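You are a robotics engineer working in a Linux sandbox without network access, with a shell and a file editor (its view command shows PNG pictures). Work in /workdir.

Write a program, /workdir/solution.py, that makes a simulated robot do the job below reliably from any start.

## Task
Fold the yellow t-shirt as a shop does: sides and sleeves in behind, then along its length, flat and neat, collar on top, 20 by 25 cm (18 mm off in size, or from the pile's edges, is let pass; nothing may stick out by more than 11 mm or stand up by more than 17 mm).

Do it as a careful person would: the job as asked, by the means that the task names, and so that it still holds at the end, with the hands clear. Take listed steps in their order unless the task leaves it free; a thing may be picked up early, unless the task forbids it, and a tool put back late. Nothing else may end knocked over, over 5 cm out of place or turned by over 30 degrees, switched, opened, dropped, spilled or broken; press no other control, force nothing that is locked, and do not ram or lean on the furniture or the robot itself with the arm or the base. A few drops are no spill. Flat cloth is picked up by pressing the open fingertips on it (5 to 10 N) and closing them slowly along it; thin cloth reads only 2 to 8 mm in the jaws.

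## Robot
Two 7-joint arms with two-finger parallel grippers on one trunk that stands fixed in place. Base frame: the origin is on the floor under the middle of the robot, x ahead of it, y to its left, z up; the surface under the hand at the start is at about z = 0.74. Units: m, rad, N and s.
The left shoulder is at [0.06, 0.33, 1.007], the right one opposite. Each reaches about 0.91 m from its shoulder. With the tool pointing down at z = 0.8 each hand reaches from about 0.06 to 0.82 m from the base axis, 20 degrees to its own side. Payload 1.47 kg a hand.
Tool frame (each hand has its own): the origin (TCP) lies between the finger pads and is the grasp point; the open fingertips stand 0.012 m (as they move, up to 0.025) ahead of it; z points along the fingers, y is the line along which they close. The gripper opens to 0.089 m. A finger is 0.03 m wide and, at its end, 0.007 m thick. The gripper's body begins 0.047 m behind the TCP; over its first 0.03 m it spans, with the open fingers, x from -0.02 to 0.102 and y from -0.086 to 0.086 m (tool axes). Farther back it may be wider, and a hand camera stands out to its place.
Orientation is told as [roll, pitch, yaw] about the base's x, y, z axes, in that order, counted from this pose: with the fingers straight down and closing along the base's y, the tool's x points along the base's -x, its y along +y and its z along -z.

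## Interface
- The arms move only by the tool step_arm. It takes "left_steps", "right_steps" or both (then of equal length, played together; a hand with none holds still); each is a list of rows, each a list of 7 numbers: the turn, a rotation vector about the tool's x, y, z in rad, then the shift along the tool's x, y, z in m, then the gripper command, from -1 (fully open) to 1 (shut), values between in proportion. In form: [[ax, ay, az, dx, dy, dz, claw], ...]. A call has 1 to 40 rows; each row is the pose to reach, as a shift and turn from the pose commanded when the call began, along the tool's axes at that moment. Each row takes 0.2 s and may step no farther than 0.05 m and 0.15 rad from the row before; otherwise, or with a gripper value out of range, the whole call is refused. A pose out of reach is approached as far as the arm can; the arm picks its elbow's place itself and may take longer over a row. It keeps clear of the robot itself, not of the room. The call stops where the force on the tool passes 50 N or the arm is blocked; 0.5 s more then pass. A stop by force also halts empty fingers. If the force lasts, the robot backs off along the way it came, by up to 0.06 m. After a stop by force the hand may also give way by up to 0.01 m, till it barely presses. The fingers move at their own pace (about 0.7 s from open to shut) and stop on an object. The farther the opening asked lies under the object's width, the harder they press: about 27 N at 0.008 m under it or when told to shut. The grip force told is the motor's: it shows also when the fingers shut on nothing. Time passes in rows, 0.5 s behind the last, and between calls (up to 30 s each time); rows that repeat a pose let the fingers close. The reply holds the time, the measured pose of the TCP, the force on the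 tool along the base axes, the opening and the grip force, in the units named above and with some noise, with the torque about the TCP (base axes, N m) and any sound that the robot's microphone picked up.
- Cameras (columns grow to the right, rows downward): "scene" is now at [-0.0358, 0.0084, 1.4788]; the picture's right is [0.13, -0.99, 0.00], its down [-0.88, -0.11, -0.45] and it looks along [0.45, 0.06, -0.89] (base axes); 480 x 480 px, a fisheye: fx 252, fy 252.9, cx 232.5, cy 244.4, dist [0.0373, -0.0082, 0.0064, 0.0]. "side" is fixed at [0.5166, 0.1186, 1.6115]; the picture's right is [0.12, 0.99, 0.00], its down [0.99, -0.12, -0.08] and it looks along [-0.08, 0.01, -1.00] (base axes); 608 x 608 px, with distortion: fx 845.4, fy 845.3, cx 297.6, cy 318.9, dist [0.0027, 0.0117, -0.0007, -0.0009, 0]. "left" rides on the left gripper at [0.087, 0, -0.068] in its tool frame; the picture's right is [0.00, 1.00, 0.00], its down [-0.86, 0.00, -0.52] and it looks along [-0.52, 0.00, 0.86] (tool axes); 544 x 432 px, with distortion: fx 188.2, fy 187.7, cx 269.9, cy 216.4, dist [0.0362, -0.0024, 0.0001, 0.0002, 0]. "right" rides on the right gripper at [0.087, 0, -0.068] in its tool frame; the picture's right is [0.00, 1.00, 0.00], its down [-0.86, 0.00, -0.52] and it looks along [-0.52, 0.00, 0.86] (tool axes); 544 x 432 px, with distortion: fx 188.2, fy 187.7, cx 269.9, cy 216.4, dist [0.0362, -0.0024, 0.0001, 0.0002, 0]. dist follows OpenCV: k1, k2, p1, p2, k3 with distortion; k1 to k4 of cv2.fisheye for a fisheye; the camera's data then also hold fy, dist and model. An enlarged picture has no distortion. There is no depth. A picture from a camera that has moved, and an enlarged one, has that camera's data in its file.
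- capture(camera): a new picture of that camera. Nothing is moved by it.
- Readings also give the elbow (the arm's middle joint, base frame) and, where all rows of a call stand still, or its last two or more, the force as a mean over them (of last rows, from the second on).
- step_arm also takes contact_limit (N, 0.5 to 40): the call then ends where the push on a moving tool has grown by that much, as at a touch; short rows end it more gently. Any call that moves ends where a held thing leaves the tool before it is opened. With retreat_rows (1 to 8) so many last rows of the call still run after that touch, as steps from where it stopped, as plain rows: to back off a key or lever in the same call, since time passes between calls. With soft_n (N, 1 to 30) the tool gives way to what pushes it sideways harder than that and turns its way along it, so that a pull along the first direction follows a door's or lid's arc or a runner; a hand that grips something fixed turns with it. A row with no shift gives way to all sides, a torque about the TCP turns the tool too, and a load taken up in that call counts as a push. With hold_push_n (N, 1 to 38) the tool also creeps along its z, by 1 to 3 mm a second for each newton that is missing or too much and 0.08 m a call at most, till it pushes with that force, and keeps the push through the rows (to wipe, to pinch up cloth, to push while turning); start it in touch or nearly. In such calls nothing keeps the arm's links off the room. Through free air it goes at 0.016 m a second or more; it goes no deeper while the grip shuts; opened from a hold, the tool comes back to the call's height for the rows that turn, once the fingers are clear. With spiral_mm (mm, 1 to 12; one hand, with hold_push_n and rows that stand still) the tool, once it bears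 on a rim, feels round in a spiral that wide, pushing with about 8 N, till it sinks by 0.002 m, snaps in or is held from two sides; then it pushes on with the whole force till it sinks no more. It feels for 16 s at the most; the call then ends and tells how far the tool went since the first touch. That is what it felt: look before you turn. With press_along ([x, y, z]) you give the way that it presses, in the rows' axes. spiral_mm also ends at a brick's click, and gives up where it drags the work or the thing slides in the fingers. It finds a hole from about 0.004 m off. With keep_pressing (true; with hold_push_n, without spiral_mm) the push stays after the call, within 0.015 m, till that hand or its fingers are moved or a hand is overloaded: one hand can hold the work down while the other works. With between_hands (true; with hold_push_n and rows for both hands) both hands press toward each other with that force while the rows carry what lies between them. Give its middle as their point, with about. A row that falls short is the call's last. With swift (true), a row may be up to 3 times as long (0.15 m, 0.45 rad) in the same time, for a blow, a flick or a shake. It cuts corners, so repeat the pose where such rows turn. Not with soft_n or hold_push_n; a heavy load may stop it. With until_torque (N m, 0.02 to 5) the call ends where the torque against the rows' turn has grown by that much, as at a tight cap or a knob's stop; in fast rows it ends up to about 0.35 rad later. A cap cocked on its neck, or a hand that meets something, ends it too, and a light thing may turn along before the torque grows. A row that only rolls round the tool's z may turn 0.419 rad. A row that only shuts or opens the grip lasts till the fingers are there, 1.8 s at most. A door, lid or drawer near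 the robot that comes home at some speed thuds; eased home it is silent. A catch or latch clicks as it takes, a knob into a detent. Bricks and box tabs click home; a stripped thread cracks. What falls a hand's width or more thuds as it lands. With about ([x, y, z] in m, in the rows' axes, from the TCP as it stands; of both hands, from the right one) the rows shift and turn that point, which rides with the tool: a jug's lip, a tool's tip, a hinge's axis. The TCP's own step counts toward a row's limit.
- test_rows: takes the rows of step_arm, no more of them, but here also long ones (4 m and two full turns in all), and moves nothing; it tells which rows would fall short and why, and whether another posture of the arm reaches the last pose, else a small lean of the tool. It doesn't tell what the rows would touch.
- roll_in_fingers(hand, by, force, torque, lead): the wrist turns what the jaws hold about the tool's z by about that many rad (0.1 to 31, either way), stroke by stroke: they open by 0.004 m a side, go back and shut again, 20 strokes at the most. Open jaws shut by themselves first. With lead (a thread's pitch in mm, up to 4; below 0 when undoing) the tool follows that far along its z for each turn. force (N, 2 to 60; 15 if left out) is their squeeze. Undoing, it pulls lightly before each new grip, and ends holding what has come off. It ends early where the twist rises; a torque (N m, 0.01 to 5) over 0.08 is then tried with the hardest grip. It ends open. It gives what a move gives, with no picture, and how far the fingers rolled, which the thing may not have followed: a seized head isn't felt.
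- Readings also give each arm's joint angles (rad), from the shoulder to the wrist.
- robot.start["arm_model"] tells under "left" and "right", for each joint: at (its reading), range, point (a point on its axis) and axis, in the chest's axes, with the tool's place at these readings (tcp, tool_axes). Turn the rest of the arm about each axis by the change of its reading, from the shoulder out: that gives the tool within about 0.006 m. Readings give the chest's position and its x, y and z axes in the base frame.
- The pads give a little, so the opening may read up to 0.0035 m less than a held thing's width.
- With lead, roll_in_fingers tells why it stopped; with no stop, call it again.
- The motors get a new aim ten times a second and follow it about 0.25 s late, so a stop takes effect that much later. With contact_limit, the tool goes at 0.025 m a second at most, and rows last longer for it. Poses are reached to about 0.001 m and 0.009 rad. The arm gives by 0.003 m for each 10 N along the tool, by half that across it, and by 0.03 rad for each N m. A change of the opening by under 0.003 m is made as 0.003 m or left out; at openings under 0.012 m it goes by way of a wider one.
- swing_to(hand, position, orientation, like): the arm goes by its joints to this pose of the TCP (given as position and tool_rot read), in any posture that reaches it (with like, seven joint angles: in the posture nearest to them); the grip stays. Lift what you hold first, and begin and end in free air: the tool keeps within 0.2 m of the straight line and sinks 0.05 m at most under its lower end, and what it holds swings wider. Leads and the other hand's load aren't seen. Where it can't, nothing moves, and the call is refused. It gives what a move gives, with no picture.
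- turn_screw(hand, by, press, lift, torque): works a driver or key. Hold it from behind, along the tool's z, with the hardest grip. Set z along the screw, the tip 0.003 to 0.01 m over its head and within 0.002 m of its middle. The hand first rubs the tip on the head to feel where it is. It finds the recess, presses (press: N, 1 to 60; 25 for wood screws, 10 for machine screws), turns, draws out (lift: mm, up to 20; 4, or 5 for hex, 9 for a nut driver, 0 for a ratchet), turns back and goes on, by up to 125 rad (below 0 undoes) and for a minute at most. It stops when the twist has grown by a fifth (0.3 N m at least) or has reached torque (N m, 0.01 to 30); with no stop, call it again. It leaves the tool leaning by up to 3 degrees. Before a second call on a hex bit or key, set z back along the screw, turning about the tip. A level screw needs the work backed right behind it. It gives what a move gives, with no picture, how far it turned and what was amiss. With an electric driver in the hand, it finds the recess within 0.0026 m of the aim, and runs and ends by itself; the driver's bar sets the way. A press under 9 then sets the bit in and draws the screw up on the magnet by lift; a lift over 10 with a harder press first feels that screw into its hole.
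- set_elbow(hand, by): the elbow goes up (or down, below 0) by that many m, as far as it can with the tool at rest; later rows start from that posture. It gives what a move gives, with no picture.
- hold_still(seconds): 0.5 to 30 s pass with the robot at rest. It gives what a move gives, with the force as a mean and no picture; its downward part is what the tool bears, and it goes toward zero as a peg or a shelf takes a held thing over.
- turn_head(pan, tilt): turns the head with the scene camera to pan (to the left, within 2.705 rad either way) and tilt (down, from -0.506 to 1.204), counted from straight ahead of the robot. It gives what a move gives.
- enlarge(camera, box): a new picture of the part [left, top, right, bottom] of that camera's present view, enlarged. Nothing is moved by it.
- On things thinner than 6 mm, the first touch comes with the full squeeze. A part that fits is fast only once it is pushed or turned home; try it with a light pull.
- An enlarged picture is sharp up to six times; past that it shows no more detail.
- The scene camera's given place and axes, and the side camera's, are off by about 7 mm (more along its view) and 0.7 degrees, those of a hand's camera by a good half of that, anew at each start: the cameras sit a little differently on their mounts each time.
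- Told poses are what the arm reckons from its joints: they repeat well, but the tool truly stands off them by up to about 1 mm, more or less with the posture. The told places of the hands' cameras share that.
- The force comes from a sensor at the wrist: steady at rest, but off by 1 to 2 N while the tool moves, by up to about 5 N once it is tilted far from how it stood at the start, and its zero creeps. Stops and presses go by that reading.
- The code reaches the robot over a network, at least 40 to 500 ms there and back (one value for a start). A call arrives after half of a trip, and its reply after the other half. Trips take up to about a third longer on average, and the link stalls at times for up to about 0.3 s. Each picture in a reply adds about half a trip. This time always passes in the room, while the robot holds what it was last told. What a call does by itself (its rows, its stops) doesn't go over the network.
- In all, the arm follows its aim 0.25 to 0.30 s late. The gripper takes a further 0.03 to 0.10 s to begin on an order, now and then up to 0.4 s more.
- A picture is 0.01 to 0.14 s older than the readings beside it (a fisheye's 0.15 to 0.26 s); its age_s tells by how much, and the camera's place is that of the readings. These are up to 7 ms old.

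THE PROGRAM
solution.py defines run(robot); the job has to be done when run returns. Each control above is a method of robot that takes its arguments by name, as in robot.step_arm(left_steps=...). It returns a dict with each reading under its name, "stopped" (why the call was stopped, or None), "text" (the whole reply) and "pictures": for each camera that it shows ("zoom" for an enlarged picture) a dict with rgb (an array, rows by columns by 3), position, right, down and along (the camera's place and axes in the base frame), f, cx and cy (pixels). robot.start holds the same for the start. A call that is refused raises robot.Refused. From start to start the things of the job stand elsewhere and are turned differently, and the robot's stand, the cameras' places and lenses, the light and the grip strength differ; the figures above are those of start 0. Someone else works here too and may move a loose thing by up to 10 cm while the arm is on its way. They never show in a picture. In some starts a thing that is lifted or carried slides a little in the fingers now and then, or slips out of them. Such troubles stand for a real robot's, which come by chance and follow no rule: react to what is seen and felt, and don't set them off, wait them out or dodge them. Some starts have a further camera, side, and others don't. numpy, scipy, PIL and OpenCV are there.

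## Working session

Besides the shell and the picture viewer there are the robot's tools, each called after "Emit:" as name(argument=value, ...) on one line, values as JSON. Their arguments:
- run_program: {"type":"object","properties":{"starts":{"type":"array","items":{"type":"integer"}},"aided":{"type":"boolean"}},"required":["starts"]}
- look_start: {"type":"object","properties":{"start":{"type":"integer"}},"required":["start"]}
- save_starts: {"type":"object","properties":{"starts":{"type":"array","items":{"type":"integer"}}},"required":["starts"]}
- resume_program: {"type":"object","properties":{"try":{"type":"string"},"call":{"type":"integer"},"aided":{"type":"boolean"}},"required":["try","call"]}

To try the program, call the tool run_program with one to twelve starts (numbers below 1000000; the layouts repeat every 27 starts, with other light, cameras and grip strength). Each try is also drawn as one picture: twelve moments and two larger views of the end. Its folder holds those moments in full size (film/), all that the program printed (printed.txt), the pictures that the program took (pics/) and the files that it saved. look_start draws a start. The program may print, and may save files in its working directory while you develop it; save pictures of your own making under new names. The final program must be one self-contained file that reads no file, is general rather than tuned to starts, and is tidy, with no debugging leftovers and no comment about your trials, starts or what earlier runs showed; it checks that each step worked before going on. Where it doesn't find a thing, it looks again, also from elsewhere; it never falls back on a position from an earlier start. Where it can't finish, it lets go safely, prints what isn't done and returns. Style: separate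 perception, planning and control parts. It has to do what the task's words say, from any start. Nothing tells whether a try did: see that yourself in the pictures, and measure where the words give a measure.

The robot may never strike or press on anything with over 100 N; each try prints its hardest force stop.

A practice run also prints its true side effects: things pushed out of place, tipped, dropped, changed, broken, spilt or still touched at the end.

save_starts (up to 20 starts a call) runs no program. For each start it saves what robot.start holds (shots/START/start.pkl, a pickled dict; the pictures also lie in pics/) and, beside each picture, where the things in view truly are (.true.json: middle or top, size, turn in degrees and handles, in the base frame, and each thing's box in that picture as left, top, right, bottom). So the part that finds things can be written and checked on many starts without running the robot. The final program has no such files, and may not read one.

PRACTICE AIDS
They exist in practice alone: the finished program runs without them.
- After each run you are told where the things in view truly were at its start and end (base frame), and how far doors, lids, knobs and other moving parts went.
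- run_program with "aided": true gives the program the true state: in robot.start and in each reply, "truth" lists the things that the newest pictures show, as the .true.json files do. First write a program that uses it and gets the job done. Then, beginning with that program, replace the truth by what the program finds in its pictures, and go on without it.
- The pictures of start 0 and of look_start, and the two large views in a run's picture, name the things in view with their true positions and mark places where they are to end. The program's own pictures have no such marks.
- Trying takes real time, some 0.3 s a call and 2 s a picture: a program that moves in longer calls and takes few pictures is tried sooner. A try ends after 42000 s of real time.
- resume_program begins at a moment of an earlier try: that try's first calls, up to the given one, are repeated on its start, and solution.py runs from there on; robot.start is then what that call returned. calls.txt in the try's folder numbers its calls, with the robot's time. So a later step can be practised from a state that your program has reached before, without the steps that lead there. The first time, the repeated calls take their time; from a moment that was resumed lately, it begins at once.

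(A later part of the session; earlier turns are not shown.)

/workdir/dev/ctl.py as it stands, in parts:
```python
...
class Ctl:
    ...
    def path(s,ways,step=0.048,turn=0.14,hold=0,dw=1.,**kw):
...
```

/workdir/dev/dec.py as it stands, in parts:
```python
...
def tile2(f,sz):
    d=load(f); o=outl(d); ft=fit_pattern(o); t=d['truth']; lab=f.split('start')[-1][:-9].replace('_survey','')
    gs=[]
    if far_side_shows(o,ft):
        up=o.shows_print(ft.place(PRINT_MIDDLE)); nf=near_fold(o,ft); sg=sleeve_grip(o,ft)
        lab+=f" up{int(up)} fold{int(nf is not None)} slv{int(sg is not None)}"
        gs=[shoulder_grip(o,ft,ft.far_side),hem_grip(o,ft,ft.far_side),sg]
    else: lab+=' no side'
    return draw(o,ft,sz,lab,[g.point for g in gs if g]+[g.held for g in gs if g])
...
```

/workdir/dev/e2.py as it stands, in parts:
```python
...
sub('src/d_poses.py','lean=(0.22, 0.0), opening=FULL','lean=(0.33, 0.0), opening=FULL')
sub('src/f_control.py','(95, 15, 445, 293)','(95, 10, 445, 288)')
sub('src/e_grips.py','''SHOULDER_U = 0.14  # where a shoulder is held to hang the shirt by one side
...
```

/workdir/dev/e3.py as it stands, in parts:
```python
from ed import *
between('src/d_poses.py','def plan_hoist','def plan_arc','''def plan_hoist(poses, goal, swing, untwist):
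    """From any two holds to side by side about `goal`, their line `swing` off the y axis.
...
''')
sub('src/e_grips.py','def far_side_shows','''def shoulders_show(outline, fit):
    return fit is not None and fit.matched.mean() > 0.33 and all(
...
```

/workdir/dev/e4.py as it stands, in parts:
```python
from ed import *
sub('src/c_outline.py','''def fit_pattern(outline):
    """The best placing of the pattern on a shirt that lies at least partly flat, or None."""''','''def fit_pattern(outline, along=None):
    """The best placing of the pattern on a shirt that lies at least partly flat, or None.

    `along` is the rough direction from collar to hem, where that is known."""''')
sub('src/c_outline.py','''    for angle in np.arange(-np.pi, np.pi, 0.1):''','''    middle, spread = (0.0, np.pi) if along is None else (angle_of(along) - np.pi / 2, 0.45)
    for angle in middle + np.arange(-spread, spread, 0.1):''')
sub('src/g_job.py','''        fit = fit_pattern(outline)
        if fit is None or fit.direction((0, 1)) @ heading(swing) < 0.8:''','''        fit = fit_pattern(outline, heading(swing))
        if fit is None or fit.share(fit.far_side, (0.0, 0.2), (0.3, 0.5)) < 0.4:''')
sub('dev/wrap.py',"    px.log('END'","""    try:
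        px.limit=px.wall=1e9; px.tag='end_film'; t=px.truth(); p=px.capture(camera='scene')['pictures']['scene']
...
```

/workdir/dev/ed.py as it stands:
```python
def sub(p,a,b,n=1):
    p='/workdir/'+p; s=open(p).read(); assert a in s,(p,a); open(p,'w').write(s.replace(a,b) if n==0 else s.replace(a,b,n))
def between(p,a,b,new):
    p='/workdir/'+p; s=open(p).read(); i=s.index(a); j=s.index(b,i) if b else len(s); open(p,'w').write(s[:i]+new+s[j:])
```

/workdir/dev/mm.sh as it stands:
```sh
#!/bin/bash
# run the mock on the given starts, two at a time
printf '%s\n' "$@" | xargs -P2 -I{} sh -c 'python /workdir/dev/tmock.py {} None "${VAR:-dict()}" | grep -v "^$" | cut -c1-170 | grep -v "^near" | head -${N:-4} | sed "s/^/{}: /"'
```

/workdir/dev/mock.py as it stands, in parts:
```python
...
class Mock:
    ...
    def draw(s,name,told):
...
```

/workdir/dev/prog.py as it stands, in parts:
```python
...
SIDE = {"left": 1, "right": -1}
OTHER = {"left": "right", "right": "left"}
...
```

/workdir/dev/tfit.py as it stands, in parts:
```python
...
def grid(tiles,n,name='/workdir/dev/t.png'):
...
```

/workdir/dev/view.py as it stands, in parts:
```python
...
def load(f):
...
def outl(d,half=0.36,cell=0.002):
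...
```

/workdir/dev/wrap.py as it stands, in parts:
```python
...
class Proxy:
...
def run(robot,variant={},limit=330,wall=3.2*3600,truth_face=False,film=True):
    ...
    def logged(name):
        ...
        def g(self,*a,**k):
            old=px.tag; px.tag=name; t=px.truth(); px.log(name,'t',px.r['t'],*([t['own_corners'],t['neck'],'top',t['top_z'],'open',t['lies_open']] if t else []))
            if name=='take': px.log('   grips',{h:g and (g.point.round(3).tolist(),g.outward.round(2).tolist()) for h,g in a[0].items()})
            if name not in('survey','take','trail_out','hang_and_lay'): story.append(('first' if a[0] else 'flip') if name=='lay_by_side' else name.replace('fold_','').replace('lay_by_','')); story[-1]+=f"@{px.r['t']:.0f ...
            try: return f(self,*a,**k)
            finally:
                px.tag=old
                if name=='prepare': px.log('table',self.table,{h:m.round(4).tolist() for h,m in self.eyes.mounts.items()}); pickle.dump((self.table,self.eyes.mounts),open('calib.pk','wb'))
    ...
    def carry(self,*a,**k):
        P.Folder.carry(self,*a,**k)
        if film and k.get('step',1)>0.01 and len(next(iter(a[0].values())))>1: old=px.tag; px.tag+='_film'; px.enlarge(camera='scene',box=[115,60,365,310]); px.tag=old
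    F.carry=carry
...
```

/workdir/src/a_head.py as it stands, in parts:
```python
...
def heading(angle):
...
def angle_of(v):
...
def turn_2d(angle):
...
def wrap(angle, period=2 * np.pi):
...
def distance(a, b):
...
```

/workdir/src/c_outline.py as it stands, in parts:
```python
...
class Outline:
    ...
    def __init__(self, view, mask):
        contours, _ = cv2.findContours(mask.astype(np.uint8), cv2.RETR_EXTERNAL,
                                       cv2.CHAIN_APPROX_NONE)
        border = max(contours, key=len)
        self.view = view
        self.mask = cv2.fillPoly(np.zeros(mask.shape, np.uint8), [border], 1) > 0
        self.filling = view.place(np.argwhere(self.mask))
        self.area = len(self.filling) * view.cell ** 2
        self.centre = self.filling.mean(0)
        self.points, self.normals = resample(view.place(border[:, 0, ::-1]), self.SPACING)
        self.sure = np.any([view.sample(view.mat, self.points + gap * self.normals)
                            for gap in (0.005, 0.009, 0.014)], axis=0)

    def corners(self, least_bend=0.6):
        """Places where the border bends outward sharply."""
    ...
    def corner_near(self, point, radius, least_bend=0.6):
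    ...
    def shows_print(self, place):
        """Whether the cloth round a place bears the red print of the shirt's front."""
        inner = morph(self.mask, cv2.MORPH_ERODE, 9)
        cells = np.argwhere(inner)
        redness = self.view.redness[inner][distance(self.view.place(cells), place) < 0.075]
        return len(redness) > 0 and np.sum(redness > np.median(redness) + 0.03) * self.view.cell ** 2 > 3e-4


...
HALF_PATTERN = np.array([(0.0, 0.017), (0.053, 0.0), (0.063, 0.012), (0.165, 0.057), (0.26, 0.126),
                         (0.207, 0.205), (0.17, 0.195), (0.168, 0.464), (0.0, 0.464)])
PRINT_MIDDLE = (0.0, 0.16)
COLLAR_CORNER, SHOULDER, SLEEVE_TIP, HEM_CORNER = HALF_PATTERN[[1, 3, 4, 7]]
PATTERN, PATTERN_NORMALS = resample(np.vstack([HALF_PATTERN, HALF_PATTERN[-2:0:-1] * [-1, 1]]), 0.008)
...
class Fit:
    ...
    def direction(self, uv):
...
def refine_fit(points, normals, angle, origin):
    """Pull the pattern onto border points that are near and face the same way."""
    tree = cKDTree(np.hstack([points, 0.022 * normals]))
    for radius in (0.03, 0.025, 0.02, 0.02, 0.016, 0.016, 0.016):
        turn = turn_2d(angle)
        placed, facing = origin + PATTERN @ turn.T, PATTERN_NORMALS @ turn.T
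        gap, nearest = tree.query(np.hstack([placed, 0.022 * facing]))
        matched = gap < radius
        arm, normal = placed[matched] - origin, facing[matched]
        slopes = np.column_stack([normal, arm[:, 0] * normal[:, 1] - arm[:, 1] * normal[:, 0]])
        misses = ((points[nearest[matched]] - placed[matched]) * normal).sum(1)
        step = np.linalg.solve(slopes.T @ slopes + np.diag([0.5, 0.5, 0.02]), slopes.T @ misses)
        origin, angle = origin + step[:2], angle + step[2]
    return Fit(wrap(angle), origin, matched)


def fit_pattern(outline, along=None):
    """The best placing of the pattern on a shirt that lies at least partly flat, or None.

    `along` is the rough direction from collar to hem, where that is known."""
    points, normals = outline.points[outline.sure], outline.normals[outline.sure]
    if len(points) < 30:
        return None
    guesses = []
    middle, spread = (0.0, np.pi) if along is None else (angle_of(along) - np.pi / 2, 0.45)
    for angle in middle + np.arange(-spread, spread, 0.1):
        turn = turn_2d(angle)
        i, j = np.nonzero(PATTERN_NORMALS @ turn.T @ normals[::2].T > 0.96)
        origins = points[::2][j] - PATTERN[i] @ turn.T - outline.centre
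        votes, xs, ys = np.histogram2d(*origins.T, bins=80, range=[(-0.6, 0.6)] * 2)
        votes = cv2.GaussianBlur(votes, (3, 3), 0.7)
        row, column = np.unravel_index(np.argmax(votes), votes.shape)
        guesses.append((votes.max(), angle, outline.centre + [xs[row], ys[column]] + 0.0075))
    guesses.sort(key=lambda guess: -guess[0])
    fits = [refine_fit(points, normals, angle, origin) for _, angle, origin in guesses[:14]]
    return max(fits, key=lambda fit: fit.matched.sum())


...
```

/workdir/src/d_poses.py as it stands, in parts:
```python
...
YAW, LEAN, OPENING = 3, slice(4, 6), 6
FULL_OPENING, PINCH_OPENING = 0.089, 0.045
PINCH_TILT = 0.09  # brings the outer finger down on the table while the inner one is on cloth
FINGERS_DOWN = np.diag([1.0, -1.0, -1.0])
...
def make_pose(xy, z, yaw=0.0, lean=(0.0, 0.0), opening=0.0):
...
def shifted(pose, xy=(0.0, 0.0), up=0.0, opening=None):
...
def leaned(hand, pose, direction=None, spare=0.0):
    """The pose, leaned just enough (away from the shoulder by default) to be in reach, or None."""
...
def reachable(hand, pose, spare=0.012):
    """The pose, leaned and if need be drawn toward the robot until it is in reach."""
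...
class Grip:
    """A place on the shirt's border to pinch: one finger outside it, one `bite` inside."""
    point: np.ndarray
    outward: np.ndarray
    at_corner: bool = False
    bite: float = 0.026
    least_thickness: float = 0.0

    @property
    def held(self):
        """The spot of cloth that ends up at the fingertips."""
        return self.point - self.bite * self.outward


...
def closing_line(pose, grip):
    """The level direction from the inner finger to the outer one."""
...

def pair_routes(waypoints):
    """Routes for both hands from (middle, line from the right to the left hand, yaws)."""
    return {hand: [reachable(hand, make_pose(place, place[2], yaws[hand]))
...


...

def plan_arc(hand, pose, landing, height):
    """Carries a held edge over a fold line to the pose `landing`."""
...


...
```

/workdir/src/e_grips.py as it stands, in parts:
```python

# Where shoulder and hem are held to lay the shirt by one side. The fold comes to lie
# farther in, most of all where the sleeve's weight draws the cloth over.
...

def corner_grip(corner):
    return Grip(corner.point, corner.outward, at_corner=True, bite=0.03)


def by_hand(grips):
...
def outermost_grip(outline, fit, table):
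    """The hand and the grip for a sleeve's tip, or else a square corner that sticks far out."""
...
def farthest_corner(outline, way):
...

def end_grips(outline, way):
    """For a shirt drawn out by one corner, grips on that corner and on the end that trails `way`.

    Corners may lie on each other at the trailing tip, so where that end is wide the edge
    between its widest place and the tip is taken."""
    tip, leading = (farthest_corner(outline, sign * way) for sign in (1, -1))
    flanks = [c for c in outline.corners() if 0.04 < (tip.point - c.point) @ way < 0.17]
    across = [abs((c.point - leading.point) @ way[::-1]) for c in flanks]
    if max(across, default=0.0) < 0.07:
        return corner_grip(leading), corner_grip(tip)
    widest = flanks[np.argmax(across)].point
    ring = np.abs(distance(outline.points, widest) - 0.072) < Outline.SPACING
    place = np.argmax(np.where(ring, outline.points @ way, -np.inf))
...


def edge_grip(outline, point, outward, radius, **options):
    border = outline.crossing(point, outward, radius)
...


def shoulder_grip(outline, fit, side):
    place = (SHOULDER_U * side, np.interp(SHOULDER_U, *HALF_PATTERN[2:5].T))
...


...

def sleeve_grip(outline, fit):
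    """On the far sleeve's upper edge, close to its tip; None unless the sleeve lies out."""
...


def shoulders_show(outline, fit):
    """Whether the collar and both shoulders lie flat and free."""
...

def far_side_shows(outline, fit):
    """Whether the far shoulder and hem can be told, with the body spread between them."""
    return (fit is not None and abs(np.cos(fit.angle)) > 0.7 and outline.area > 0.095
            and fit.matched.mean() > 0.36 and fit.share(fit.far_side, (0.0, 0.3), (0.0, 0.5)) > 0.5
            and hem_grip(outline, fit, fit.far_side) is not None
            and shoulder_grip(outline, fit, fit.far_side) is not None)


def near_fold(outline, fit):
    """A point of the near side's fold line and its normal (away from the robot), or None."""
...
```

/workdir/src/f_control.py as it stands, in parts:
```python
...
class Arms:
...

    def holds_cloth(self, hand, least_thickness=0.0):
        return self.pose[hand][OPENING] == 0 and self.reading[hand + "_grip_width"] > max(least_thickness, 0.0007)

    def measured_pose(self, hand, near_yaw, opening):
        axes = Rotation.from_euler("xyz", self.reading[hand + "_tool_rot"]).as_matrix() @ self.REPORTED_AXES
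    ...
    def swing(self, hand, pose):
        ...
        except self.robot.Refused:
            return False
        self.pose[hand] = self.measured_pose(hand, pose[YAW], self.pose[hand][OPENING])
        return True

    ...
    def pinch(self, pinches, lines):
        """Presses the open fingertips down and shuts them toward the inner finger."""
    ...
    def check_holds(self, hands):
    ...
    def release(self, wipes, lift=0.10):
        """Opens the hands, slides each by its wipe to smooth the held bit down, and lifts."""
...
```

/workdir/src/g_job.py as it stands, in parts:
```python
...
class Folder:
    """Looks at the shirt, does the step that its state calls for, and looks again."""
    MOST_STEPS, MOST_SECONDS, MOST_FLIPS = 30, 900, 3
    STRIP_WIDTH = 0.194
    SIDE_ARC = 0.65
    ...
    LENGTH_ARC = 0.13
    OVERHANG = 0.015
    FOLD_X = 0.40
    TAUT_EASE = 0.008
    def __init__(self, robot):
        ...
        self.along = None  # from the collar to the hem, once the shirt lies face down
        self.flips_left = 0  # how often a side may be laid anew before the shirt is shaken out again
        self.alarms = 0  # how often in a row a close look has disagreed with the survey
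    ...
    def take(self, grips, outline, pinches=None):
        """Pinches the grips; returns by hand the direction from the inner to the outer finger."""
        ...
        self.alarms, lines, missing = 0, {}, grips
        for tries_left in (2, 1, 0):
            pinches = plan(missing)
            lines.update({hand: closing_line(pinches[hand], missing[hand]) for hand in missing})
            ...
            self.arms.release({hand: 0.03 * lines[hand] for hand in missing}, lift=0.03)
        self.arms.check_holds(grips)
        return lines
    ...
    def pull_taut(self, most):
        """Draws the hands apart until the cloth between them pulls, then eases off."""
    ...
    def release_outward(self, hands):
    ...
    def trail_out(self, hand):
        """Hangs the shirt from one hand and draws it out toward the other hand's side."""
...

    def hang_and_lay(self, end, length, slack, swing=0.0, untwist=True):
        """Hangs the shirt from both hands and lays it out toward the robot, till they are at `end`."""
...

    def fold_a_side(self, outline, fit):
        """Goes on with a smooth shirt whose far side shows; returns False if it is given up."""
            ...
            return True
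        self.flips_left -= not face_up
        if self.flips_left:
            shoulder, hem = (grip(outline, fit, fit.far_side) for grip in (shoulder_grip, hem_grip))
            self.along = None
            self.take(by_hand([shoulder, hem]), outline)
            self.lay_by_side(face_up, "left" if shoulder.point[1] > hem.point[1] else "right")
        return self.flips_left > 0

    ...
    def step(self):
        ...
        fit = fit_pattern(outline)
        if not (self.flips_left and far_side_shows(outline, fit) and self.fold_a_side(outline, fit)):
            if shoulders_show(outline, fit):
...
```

View /workdir/dev/t.png

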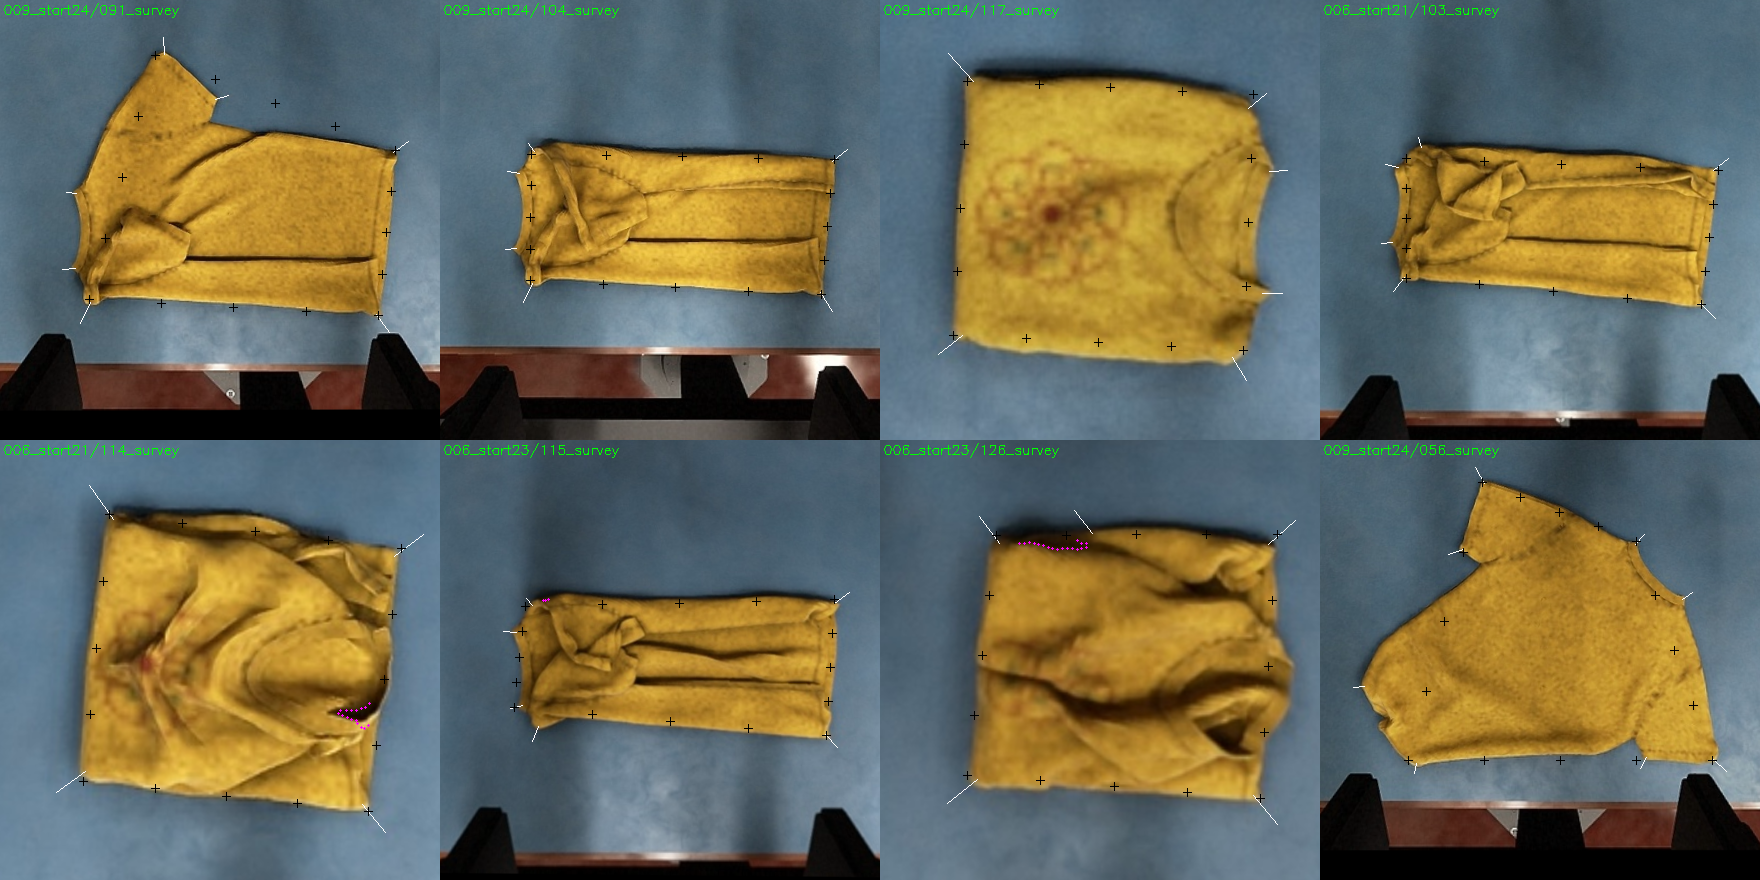

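```bash
cd /workdir/dev; cp -r ../src /workdir/dev/src_009; cat > /tmp/e5.py <<'EOF'
import sys; sys.path.insert(0,'/workdir/dev')
from ed import *
J='src/g_job.py'; D='src/d_poses.py'; C='src/f_control.py'; G='src/e_grips.py'; O='src/c_outline.py'
sub(O,'+ 0.03) * self.view.cell ** 2 > 3e-4','+ 0.06) * self.view.cell ** 2 > 5e-5')
sub(O,'(0.005, 0.009, 0.014)','(0.005, 0.009, 0.014, 0.02)')
sub(O,'COLLAR_CORNER, SHOULDER, SLEEVE_TIP, HEM_CORNER = HALF_PATTERN[[1, 3, 4, 7]]','SHOULDER, SLEEVE_TIP, HEM_CORNER = HALF_PATTERN[[3, 4, 7]]')
between(O,'def fit_pattern','        turn = turn_2d(angle)\n        i, j','''def fit_pattern(outline):
    """The best placing of the pattern on a shirt that lies at least partly flat, or None."""
    points, normals = outline.points[outline.sure], outline.normals[outline.sure]
    if len(points) < 30:
        return None
    guesses = []
    for angle in np.arange(-np.pi, np.pi, 0.1):
''')
between(G,'# Where shoulder and hem','def corner_grip','''# The shoulder is held this far from the middle to lay the shirt by one side. The body then
# hangs from the inner end of the pinched ridge, which is where the fold comes to lie.
SHOULDER_U = 0.139
HEM_RISE = 0.033  # the hem's corner is held this much farther out than the fold needs


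''')
between(G,'def end_grips','def edge_grip','''def end_grips(outline, way):
    """For a shirt drawn out by one corner, grips on that corner and on the end that trails `way`.

    Corners may lie on each other at the trailing tip, so that end is taken where it is widest."""
    tip, leading = (farthest_corner(outline, sign * way) for sign in (1, -1))
    flanks = [c for c in outline.corners() if 0.04 < (tip.point - c.point) @ way < 0.17]
    across = [abs((c.point - leading.point) @ way[::-1]) for c in flanks]
    trailing = flanks[np.argmax(across)] if max(across, default=0.0) > 0.06 else tip
    return corner_grip(leading), corner_grip(trailing)


''')
between(G,'def shoulder_grip','def sleeve_grip','''def shoulder_grip(outline, fit):
    place = (SHOULDER_U * fit.far_side, np.interp(SHOULDER_U, *HALF_PATTERN[2:5].T))
    return edge_grip(outline, fit.place(place), fit.direction((0, -1)), 0.045)


def far_hem_corner(outline, fit):
    return outline.corner_near(fit.place(HEM_CORNER * [fit.far_side, 1]), 0.06)


def hem_grip(outline, fit):
    """On the hem, so close to its far corner that the side seam brings both layers along."""
    corner = far_hem_corner(outline, fit)
    return corner and edge_grip(outline, corner.point - fit.direction((0.012 * fit.far_side, 0.0)),
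                                fit.direction((0, 1)), 0.03)


def side_grip(outline, fit):
    """On the far side's edge, next to the hem."""
    corner = far_hem_corner(outline, fit)
    return corner and edge_grip(outline, corner.point - fit.direction((0, 0.026)),
                                fit.direction((fit.far_side, 0)), 0.03, bite=0.02)


''')
between(G,'def shoulders_show','def near_fold','''def far_side_shows(outline, fit):
    """Whether the far shoulder and hem can be told, with the body spread between them."""
    return (fit is not None and abs(np.cos(fit.angle)) > 0.45 and outline.area > 0.085
            and fit.matched.mean() > 0.33 and fit.share(fit.far_side, (0.0, 0.3), (0.0, 0.5)) > 0.5
            and hem_grip(outline, fit) is not None and shoulder_grip(outline, fit) is not None)


''')
sub(D,'    least_thickness: float = 0.0\n','')
sub(D,'PINCH_TILT = 0.09','PINCH_TILT = 0.06')
between(D,'def pair_routes','def plan_arc','''def pair_poses(middle, line, yaws):
    """Poses for both hands about `middle`; `line` runs from the right hand to the left."""
    return {hand: make_pose(place, place[2], yaws[hand])
            for hand in HANDS for place in [middle + SIDE[hand] * line / 2]}


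def pair_routes(waypoints):
    pairs = [pair_poses(*waypoint) for waypoint in waypoints]
    return {hand: [reachable(hand, pair[hand]) for pair in pairs] for hand in HANDS}


def middle_and_line(poses):
    return (poses["left"][:3] + poses["right"][:3]) / 2, poses["left"][:3] - poses["right"][:3]


def plan_hoist(poses, y, z, slope):
    """From any two holds to side by side as far out as the arms reach, the left `slope` higher."""
    middle, line = middle_and_line(poses)
    span, turn = np.linalg.norm(line), np.pi / 2 - angle_of(line)
    goal = np.array([0.88, y, z + abs(slope) / 2])
    while goal[0] > 0.6 and any(leaned(hand, pose, spare=0.012) is None for hand, pose in pair_poses(
            goal, np.array([0.0, span, slope]), dict.fromkeys(HANDS, 0.0)).items()):
        goal[0] -= 0.005
    return pair_routes([
        (middle + (goal - middle) * [share, share, rise],
         np.r_[span * heading(angle_of(line) + share * turn), rise * slope],
         {hand: (1 - share) * poses[hand][YAW] for hand in HANDS})
        for rise, share in ((0.2, 0.0), (0.55, 0.33), (0.85, 0.66), (1.0, 1.0))])


def plan_lay(poses, end_x, table_z, length):
    """Down and toward the robot, so that the `length` of cloth that hangs is drawn out on the table."""
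    middle, line = middle_and_line(poses)
    profile = ((0.03, length - 0.02), (0.5, 0.56 * length), (0.87, 0.06), (1.0, 0.018))
    return pair_routes([(np.array([middle[0] + share * (end_x - middle[0]), middle[1],
                                   table_z + height + abs(line[2]) / 2]), line, dict.fromkeys(HANDS, 0.0))
                        for share, height in profile])


''')
between(C,'    def holds_cloth','    def measured_pose','''    def holds_cloth(self, hand):
        return self.pose[hand][OPENING] == 0 and self.reading[hand + "_grip_width"] > 0.0007

''')
between(J,'        for tries_left in (2, 1, 0):\n            pinches','        self.arms.check_holds(grips)','''        for tries_left in (1, 0):
            pinches = plan(missing)
            lines.update({hand: closing_line(pinches[hand], missing[hand]) for hand in missing})
            self.arms.pinch(pinches, lines)
            missing = {hand: replace(grip, point=grip.point - 0.012 * grip.outward)
                       for hand, grip in missing.items() if not self.arms.holds_cloth(hand)}
            if not missing or not tries_left:
                break
            self.arms.release(dict.fromkeys(missing, np.zeros(2)), lift=0.03)
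''')
between(J,'    def hang_and_lay','    def fold_a_side','''    def hang_and_lay(self, end, length, slack, slope=0.0):
        """Hangs the shirt from both hands and lays it out toward the robot, till they are at `end`."""
        self.carry(plan_hoist(self.arms.pose, end[1], self.table.z + length + 0.05, slope))
        self.pull_taut(slack)
        self.carry(plan_lay(self.arms.pose, end[0], self.table.z, length))

    def open_out(self, outline, fit):
        """Draws the shirt out by one corner, then hangs it by both ends and lays it down."""
        self.along, self.flips_left = None, self.MOST_FLIPS
        hand, grip = outermost_grip(outline, fit, self.table)
        for tries_left in (2, 1, 0):
            self.take({hand: grip}, outline)
            outline = self.trail_out(hand)
            way = np.array([0.0, SIDE[hand]])
            grip = corner_grip(farthest_corner(outline, way))
            if np.ptp(outline.points @ way) > 0.45 or not tries_left:
                break
        self.take(by_hand(end_grips(outline, way)), outline)
        span = distance(*(self.arms.pose[hand][:2] for hand in HANDS))
        self.hang_and_lay((0.35, -0.08 * SIDE[hand]), 0.42, np.clip((0.6 - span) / 2, 0.01, 0.08))
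        overhang = self.table.near + 0.045 - self.arms.pose[hand][0]
        if overhang > 0:
            self.carry({hand: [shifted(pose, (overhang / 2, 0.0), 0.4 * overhang), shifted(pose, (overhang, 0.0), 0.005)]
                        for hand, pose in self.arms.pose.items()})
        self.release_outward(HANDS)

    # ---- folding

    def lay_by_side(self, outline, fit, face_up):
        """Turns the shirt over. The held side falls on top: from face up, on the back."""
        shoulder, hem = shoulder_grip(outline, fit), hem_grip(outline, fit)
        hem_hand = "left" if hem.point[1] > shoulder.point[1] else "right"
        side, self.along = SIDE[hem_hand], None
        self.take({hem_hand: hem, OTHER[hem_hand]: shoulder}, outline)
        end_x = max(self.table.near + 0.055, self.FOLD_X)
        self.hang_and_lay((end_x, -0.1 * side * face_up), 0.405, 0.03, side * HEM_RISE)
        self.carry({hem_hand: [shifted(self.arms.pose[hem_hand], (HEM_RISE * x, 0.0), -HEM_RISE * z)
                               for x, z in ((0.7, 0.3), (1.0, 1.0))]})
        self.release_outward(HANDS)
        if face_up:
            self.along = np.array([0.0, side])

''')
between(J,'        if self.flips_left:\n            shoulder, hem','        return self.flips_left > 0','''        if self.flips_left:
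            self.lay_by_side(outline, fit, face_up)
''')
between(J,'        if not (self.flips_left and far_side_shows','        return False\n\n    def let_go','''        if not (far_side_shows(outline, fit) and self.fold_a_side(outline, fit)):
            self.open_out(outline, fit)
''')
sub(J,'self.flips_left = 0  # how often a side may be laid anew before the shirt is shaken out again','self.flips_left = self.MOST_FLIPS  # before the shirt is drawn out afresh')
sub(J,'self.flips_left -= not face_up\n        if self.flips_left:','self.flips_left -= not face_up\n        if self.flips_left > 0:')
sub(J,'30, 900, 3','30, 900, 4')
sub(J,'FOLD_X = 0.40','FOLD_X = 0.42')
sub(J,'OVERHANG = 0.015','OVERHANG = 0.03')
sub(J,'STRIP_WIDTH = 0.194','STRIP_WIDTH = 0.188')
sub('dev/wrap.py',"('first' if a[0] else 'flip')","('first' if a[2] else 'flip')")
sub('dev/dec.py','shoulder_grip(o,ft,ft.far_side),hem_grip(o,ft,ft.far_side)','shoulder_grip(o,ft),hem_grip(o,ft)')
sub('dev/wrap.py',"len(next(iter(a[0].values())))>1","len(next(iter(a[0].values())))>2")
EOF
python /tmp/e5.py; python build.py; cat > t1.py <<'EOF'
from view import *
tiles=[]
for f in sorted(glob.glob('/workdir/runs/00[69]_start*/04[01]_trail_out_zoom.pkl')):
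    d=load(f); o=outl(d); g=end_grips(o,np.array([0,1.]))[1]; tiles.append(draw(o,None,200,f.split('start')[-1][:-9],[g.point,g.held]))
from dec import tile2
for f in sorted(glob.glob('/workdir/runs/009_start*/0[58][0-9]_survey_zoom.pkl'))[:24]: tiles.append(tile2(f,200))
grid(tiles,8)
EOF
python t1.py; N=3 ./mm.sh 0 1 12 3
```

```text
1: open_out@41 flip@91 first@119 second_side@147 length@173 end 218.4 folded to 0.184 by 0.255 m, stick-out 0.021
1: 158 left err 0.000 jump 0.17 q [-0.1  0.1  0.5  2.7  0.9  0.1 -2.7] at [0.46 0.22 0.77]
1: 160 left err 0.000 jump 0.04 q [-0.1  0.   0.5  2.7  1.   0.1 -2.8] at [0.44 0.23 0.77]
0: open_out@41 flip@114 first@141 second_side@169 open_out@191 flip@266 first@294 flip@321 LIMIT end 333.6
0: 180 left err 0.000 jump 0.28 q [ 0.6  0.1 -0.3  2.6  1.   0.1 -2.8] at [0.46 0.22 0.77]
0: 180 right err 0.000 jump 0.03 q [ 0.8  0.4 -0.3  2.3 -0.   0.1 -1.1] at [ 0.54 -0.08  0.75]
12: open_out@42 open_out@92 open_out@163 first@213 flip@241 first@269 flip@300 first@328 LIMIT end 331.8
3: open_out@42 open_out@91 first@140 flip@168 first@196 flip@227 first@258 flip@286 first@314 LIMIT end 332.4
```

View /workdir/dev/t.png

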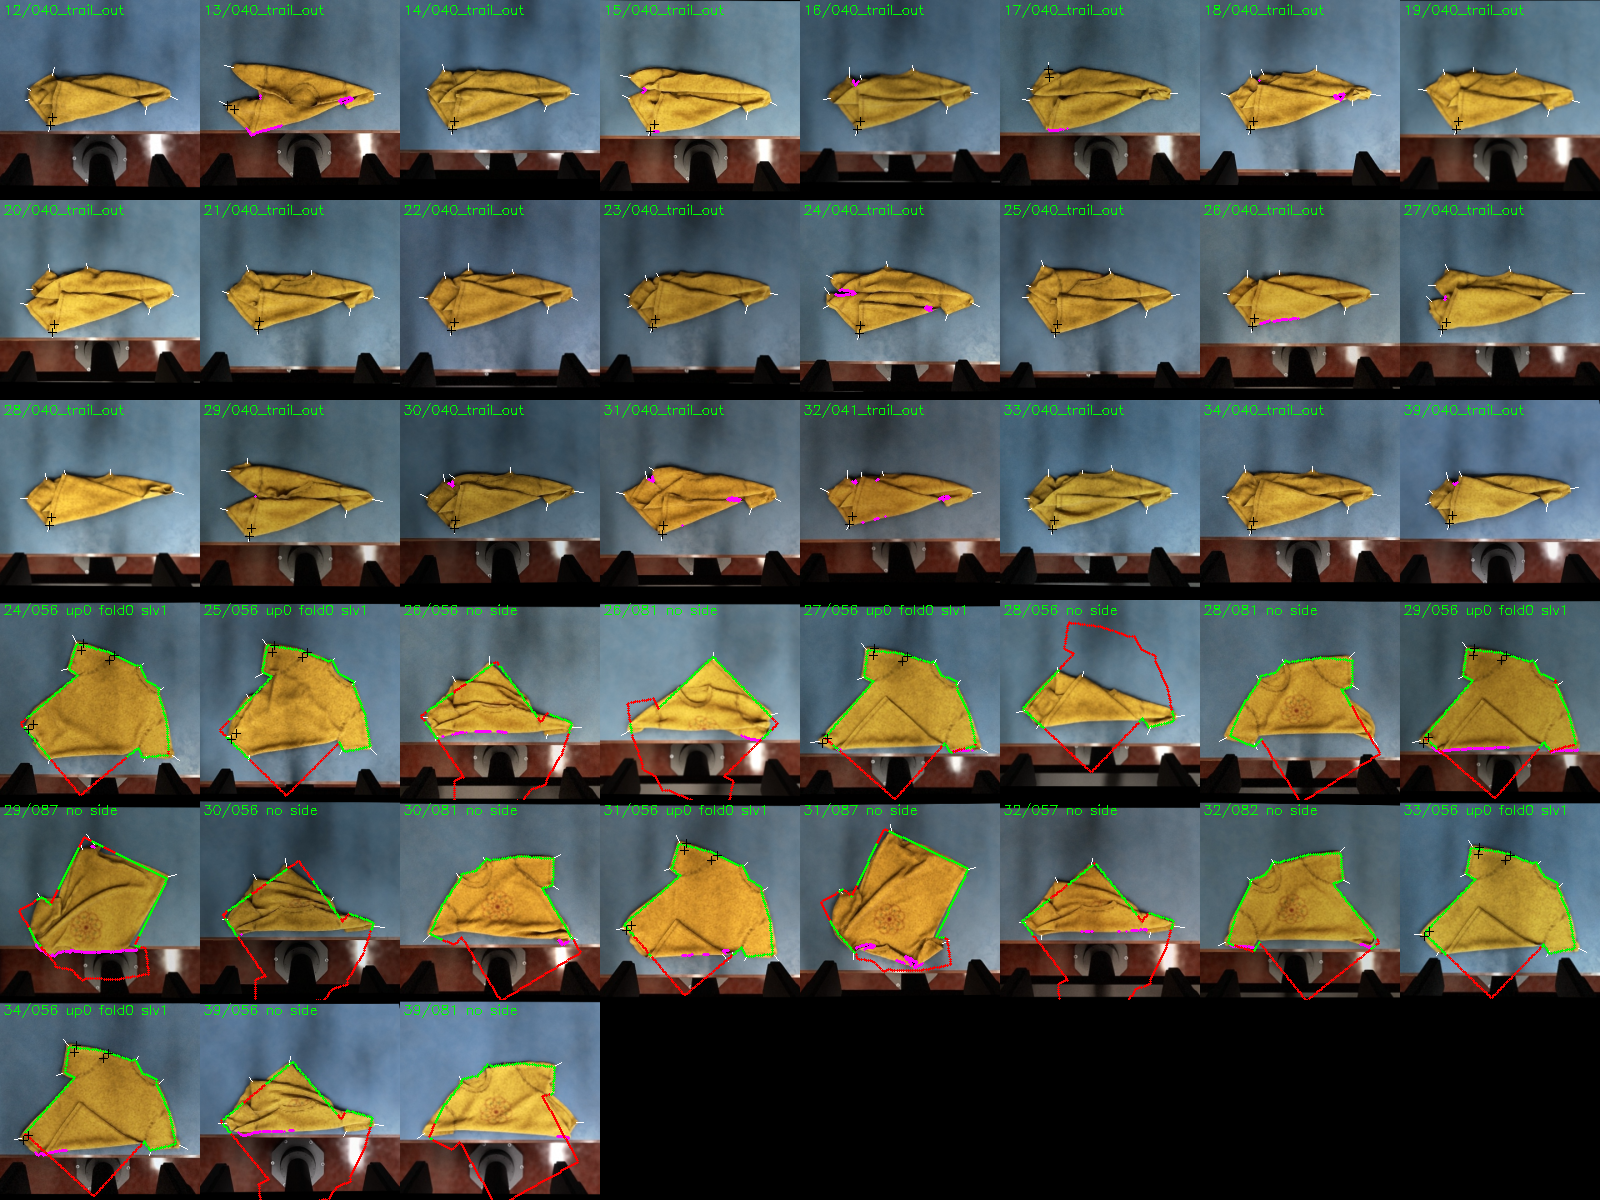

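```bash
cd /workdir/dev; python dec.py 300 5 '/tmp/m_start3:.*survey' '/tmp/m_start1:.*survey'; sed -n '/^lay_by_side/,/^survey/p' /tmp/m_start1/log.txt | sed -n '18,36p' | sed 's/ F\[[^]]*\]//g; s/ q\[[^]]*\]//g' | cut -c1-170
```

```text
  [75] step_arm t122.2 w9 |l [0.673, 0.207, 0.845] o0.0450 |r [0.719, -0.192, 0.845] o0.0450 
  [78] step_arm t124.6 w9 |l [0.673, 0.208, 0.758] o0.0450 |r [0.719, -0.192, 0.758] o0.0450 
  [79] step_arm t126.6 w9 |l [0.674, 0.185, 0.762] o0.0040 |r [0.717, -0.17, 0.762] o0.0040 
hang_and_lay t 126.6 [[0.73, -0.199, 0.742], [0.431, -0.191, 0.742], [0.53, 0.115, 0.742], [0.756, 0.133, 0.742]] [0.538, 0.233, 0.742] top 0.764 open 0
  [80] step_arm t130.2 w9 |l [0.794, 0.278, 1.21] o0.0040 |r [0.791, -0.083, 1.239] o0.0040 
  [82] step_arm t132.0 w9 |l [0.794, 0.293, 1.21] o0.0040 |r [0.791, -0.098, 1.239] o0.0040 touch
  [83] step_arm t133.0 w9 |l [0.794, 0.285, 1.21] o0.0040 |r [0.791, -0.09, 1.239] o0.0040 
  [84] step_arm t136.8 w10 |l [0.42, 0.284, 0.779] o0.0040 |r [0.42, -0.084, 0.812] o0.0040 
  [86] step_arm t138.4 w10 |r [0.453, -0.084, 0.779] o0.0040 
  [87] step_arm t140.6 w10 |l [0.42, 0.319, 0.884] o0.0400 |r [0.453, -0.119, 0.884] o0.0400 
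survey t 140.6 [[0.425, -0.082, 0.742], [0.738, -0.094, 0.742], [0.761, 0.211, 0.742], [0.529, 0.215, 0.742]] [0.541, 0.334, 0.742] top 0.764 open 0
```

View /workdir/dev/t.png

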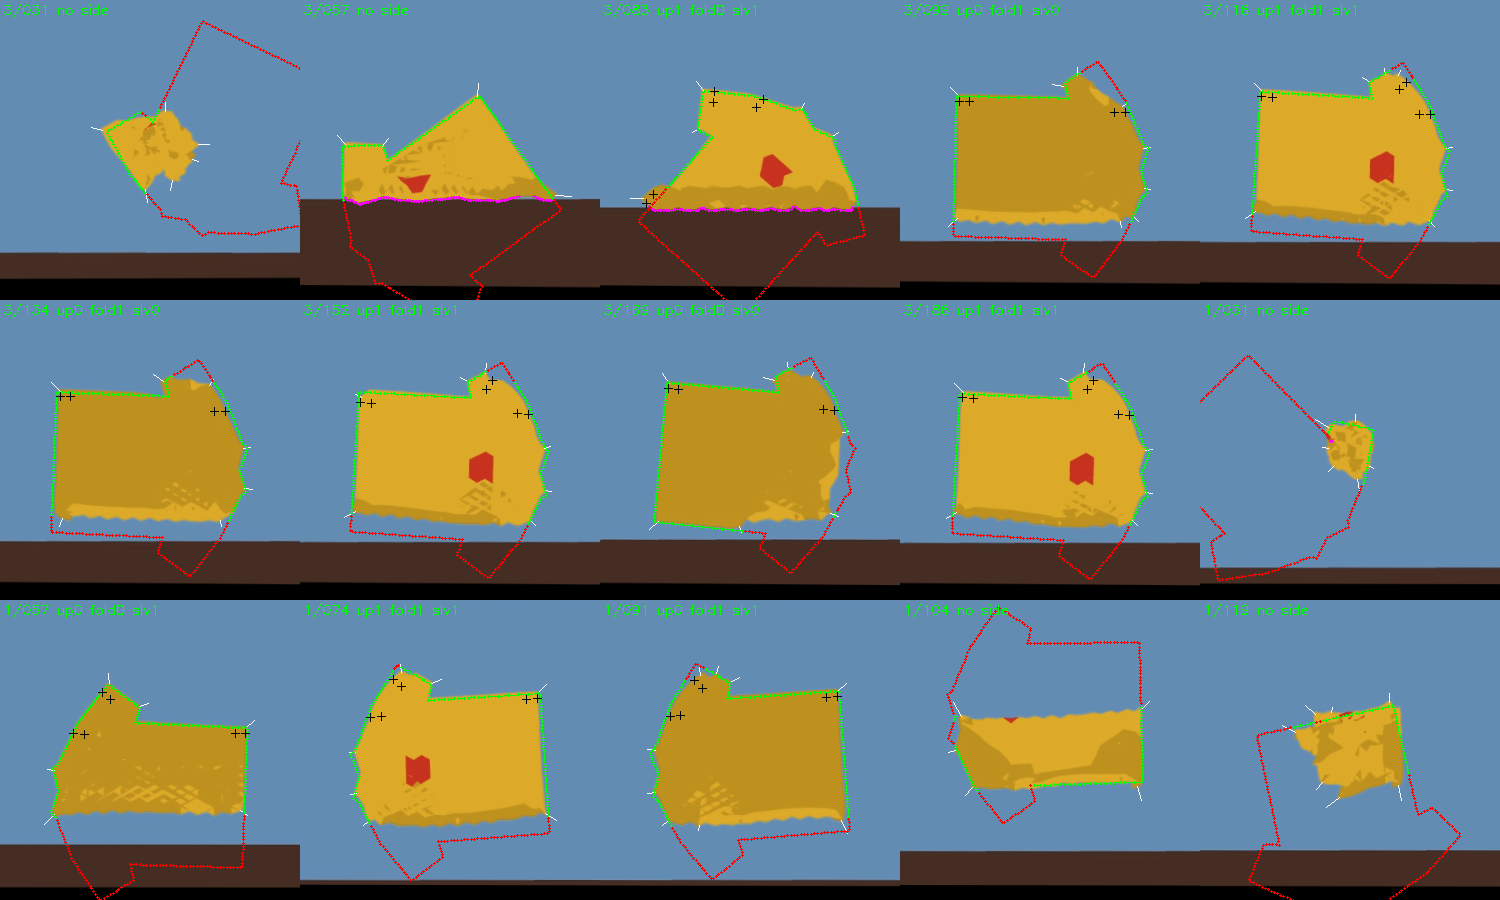

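```bash
cd /workdir/dev; cat > /tmp/e6.py <<'EOF'
import sys; sys.path.insert(0,'/workdir/dev')
from ed import *
J='src/g_job.py'; D='src/d_poses.py'
between(D,'def pair_poses','def plan_arc','''def middle_and_line(poses):
    return (poses["left"][:3] + poses["right"][:3]) / 2, poses["left"][:3] - poses["right"][:3]


def farthest_out(hand, y, z):
    pose = make_pose((0.9, y), z)
    while pose[0] > 0.5 and leaned(hand, pose, spare=0.012) is None:
        pose[0] -= 0.005
    return pose


def plan_hoist(poses, y, heights):
    """From any two holds to side by side about `y`, as far out as the arms reach."""
    middle, line = middle_and_line(poses)
    span = np.linalg.norm(line)
    goal, goal_line = middle_and_line({hand: farthest_out(hand, y + SIDE[hand] * span / 2, heights[hand])
                                       for hand in HANDS})
    routes = {hand: [] for hand in HANDS}
    for rise, share in ((0.2, 0.0), (0.55, 0.33), (0.85, 0.66), (1.0, 1.0)):
        between = np.r_[span * heading((1 - share) * angle_of(line) + share * angle_of(goal_line)),
                        rise * goal_line[2]]
        for hand in HANDS:
            place = middle + (goal - middle) * [share, share, rise] + SIDE[hand] * between / 2
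            routes[hand].append(reachable(hand, make_pose(place, place[2], (1 - share) * poses[hand][YAW])))
    return routes


def plan_lay(hand, y, end_x, floor, length):
    """Down and toward the robot, so that the `length` of cloth that hangs is drawn out on the table."""
    start_x = farthest_out(hand, y, floor + length - 0.02)[0]
    return [reachable(hand, make_pose((start_x + share * (end_x - start_x), y), floor + height))
            for share, height in ((0.0, length - 0.02), (0.5, 0.56 * length), (0.87, 0.06), (1.0, 0.018))]


''')
between(J,'    def hang_and_lay','    def open_out','''    def hang_and_lay(self, end, length, slack, raised=None):
        """Hangs the shirt from both hands and lays it out toward the robot, till they are at `end`."""
        floors = {hand: self.table.z + HEM_RISE * (hand == raised) for hand in HANDS}
        self.carry(plan_hoist(self.arms.pose, end[1], {hand: floors[hand] + length + 0.05 for hand in HANDS}))
        self.pull_taut(slack)
        self.carry({hand: plan_lay(hand, self.arms.pose[hand][1], end[0], floors[hand], length) for hand in HANDS})

''')
sub(J,'-0.1 * side * face_up), 0.405, 0.03, side * HEM_RISE)','-0.075 * side * face_up), 0.405, 0.03, raised=hem_hand)')
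sub(J,'FOLD_X = 0.42','FOLD_X = 0.41')
EOF
python /tmp/e6.py; python build.py; python -c "
from prog import *
for y in (0.33,0.2,0.11,0.05): print(y,[farthest_out('left',y,z)[0].round(3) for z in (1.125,1.16,1.195,1.23)])"; N=3 ./mm.sh 0 1 12 3
cat > ../solution.py <<'EOF'
import sys,os
sys.path.insert(0,'/workdir/dev')
import wrap
def run(robot):
    k=int(os.getcwd().split('start')[-1])
    wrap.run(robot,dict(HEM_RISE=(0.025,0.04)[k%2],LENGTH_ARC=(0.11,0.15,0.19)[k%3],SIDE_ARC=(0.55,0.75)[k//2%2]),limit=245)
EOF
```

```text
0.33 [np.float64(0.9), np.float64(0.885), np.float64(0.87), np.float64(0.85)]
0.2 [np.float64(0.89), np.float64(0.875), np.float64(0.86), np.float64(0.84)]
0.11 [np.float64(0.87), np.float64(0.855), np.float64(0.84), np.float64(0.82)]
0.05 [np.float64(0.85), np.float64(0.835), np.float64(0.82), np.float64(0.8)]
0: open_out@41 flip@114 first@142 flip@170 first@198 flip@226 first@254 open_out@282 LIMIT end 331.2
0: 134 left err 0.000 jump 0.58 q [ 1.6 -0.2 -1.3  2.6 -0.3  0.6  0.6] at [0.41 0.22 0.79]
1: open_out@41 flip@91 first@120 flip@148 first@176 flip@207 first@235 open_out@263 open_out@314 LIMIT end 332.2
12: open_out@42 open_out@92 open_out@164 open_out@215 open_out@266 open_out@321 LIMIT end 337.4
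3: open_out@42 open_out@91 open_out@140 open_out@196 open_out@247 open_out@298 LIMIT end 336.8
```

```bash
cd /workdir/dev; python dec.py 230 8 '/tmp/m_start3:.*(survey|trail)' '/tmp/m_start1:.*survey' ; sed -n '/^lay_by_side/,/^survey/p' /tmp/m_start1/log.txt | sed -n '20,30p' | sed 's/ F\[[^]]*\]//g; s/ q\[[^]]*\]//g' | cut -c1-170; sed -n '/^hang_and_lay/,/^survey/p' /tmp/m_start3/log.txt | sed -n '2,8p' | sed 's/ F\[[^]]*\]//g; s/ q\[[^]]*\]//g' | cut -c1-170
```

```text
  [79] step_arm t127.2 w9 |l [0.676, 0.184, 0.762] o0.0040 |r [0.712, -0.169, 0.762] o0.0040 
hang_and_lay t 127.2 [[0.725, -0.199, 0.742], [0.408, -0.17, 0.742], [0.52, 0.114, 0.742], [0.738, 0.119, 0.742]] [0.537, 0.232, 0.742] top 0.765 open 0
  [80] step_arm t130.8 w9 |l [0.845, 0.251, 1.206] o0.0040 |r [0.801, -0.105, 1.239] o0.0040 
  [82] step_arm t132.6 w9 |l [0.847, 0.266, 1.206] o0.0040 |r [0.8, -0.12, 1.239] o0.0040 touch
  [83] step_arm t133.6 w9 |l [0.846, 0.258, 1.206] o0.0040 |r [0.8, -0.112, 1.239] o0.0040 
  [84] step_arm t137.8 w9 |l [0.41, 0.256, 0.779] o0.0040 |r [0.41, -0.106, 0.812] o0.0040 
  [86] step_arm t139.4 w9 |r [0.443, -0.106, 0.779] o0.0040 
  [87] step_arm t141.6 w9 |l [0.41, 0.291, 0.884] o0.0400 |r [0.443, -0.141, 0.884] o0.0400 
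survey t 141.6 [[0.42, -0.103, 0.742], [0.733, -0.123, 0.742], [0.778, 0.198, 0.742], [0.524, 0.196, 0.742]] [0.546, 0.308, 0.742] top 0.761 open 0
lay_by_side t 147.8 [[0.42, -0.103, 0.742], [0.733, -0.123, 0.742], [0.778, 0.198, 0.742], [0.524, 0.196, 0.742]] [0.546, 0.308, 0.742] top 0.761 open 0
take t 147.8 [[0.42, -0.103, 0.742], [0.733, -0.123, 0.742], [0.778, 0.198, 0.742], [0.524, 0.196, 0.742]] [0.546, 0.308, 0.742] top 0.761 open 0
  [46] step_arm t73.2 w7 |l [0.816, 0.123, 1.221] o0.0040 |r [0.84, -0.279, 1.221] o0.0040 
  [48] step_arm t75.6 w7 |l [0.814, 0.153, 1.221] o0.0040 |r [0.839, -0.309, 1.221] o0.0040 touch
  [49] step_arm t76.6 w7 |l [0.815, 0.145, 1.221] o0.0040 |r [0.838, -0.301, 1.221] o0.0040 
  [50] step_arm t80.8 w8 |l [0.35, 0.14, 0.779] o0.0040 |r [0.35, -0.3, 0.779] o0.0040 
  [52] step_arm t82.8 w8 |l [0.442, 0.14, 0.784] o0.0040 |r [0.442, -0.3, 0.784] o0.0040 
  [53] step_arm t85.0 w8 |l [0.442, 0.175, 0.889] o0.0400 |r [0.442, -0.335, 0.889] o0.0400 
survey t 85.0 [[0.653, -0.152, 0.742], [0.411, -0.344, 0.742], [0.569, -0.125, 0.742], [0.536, 0.171, 0.742]] [0.421, 0.113, 0.742] top 0.762 open 0
```

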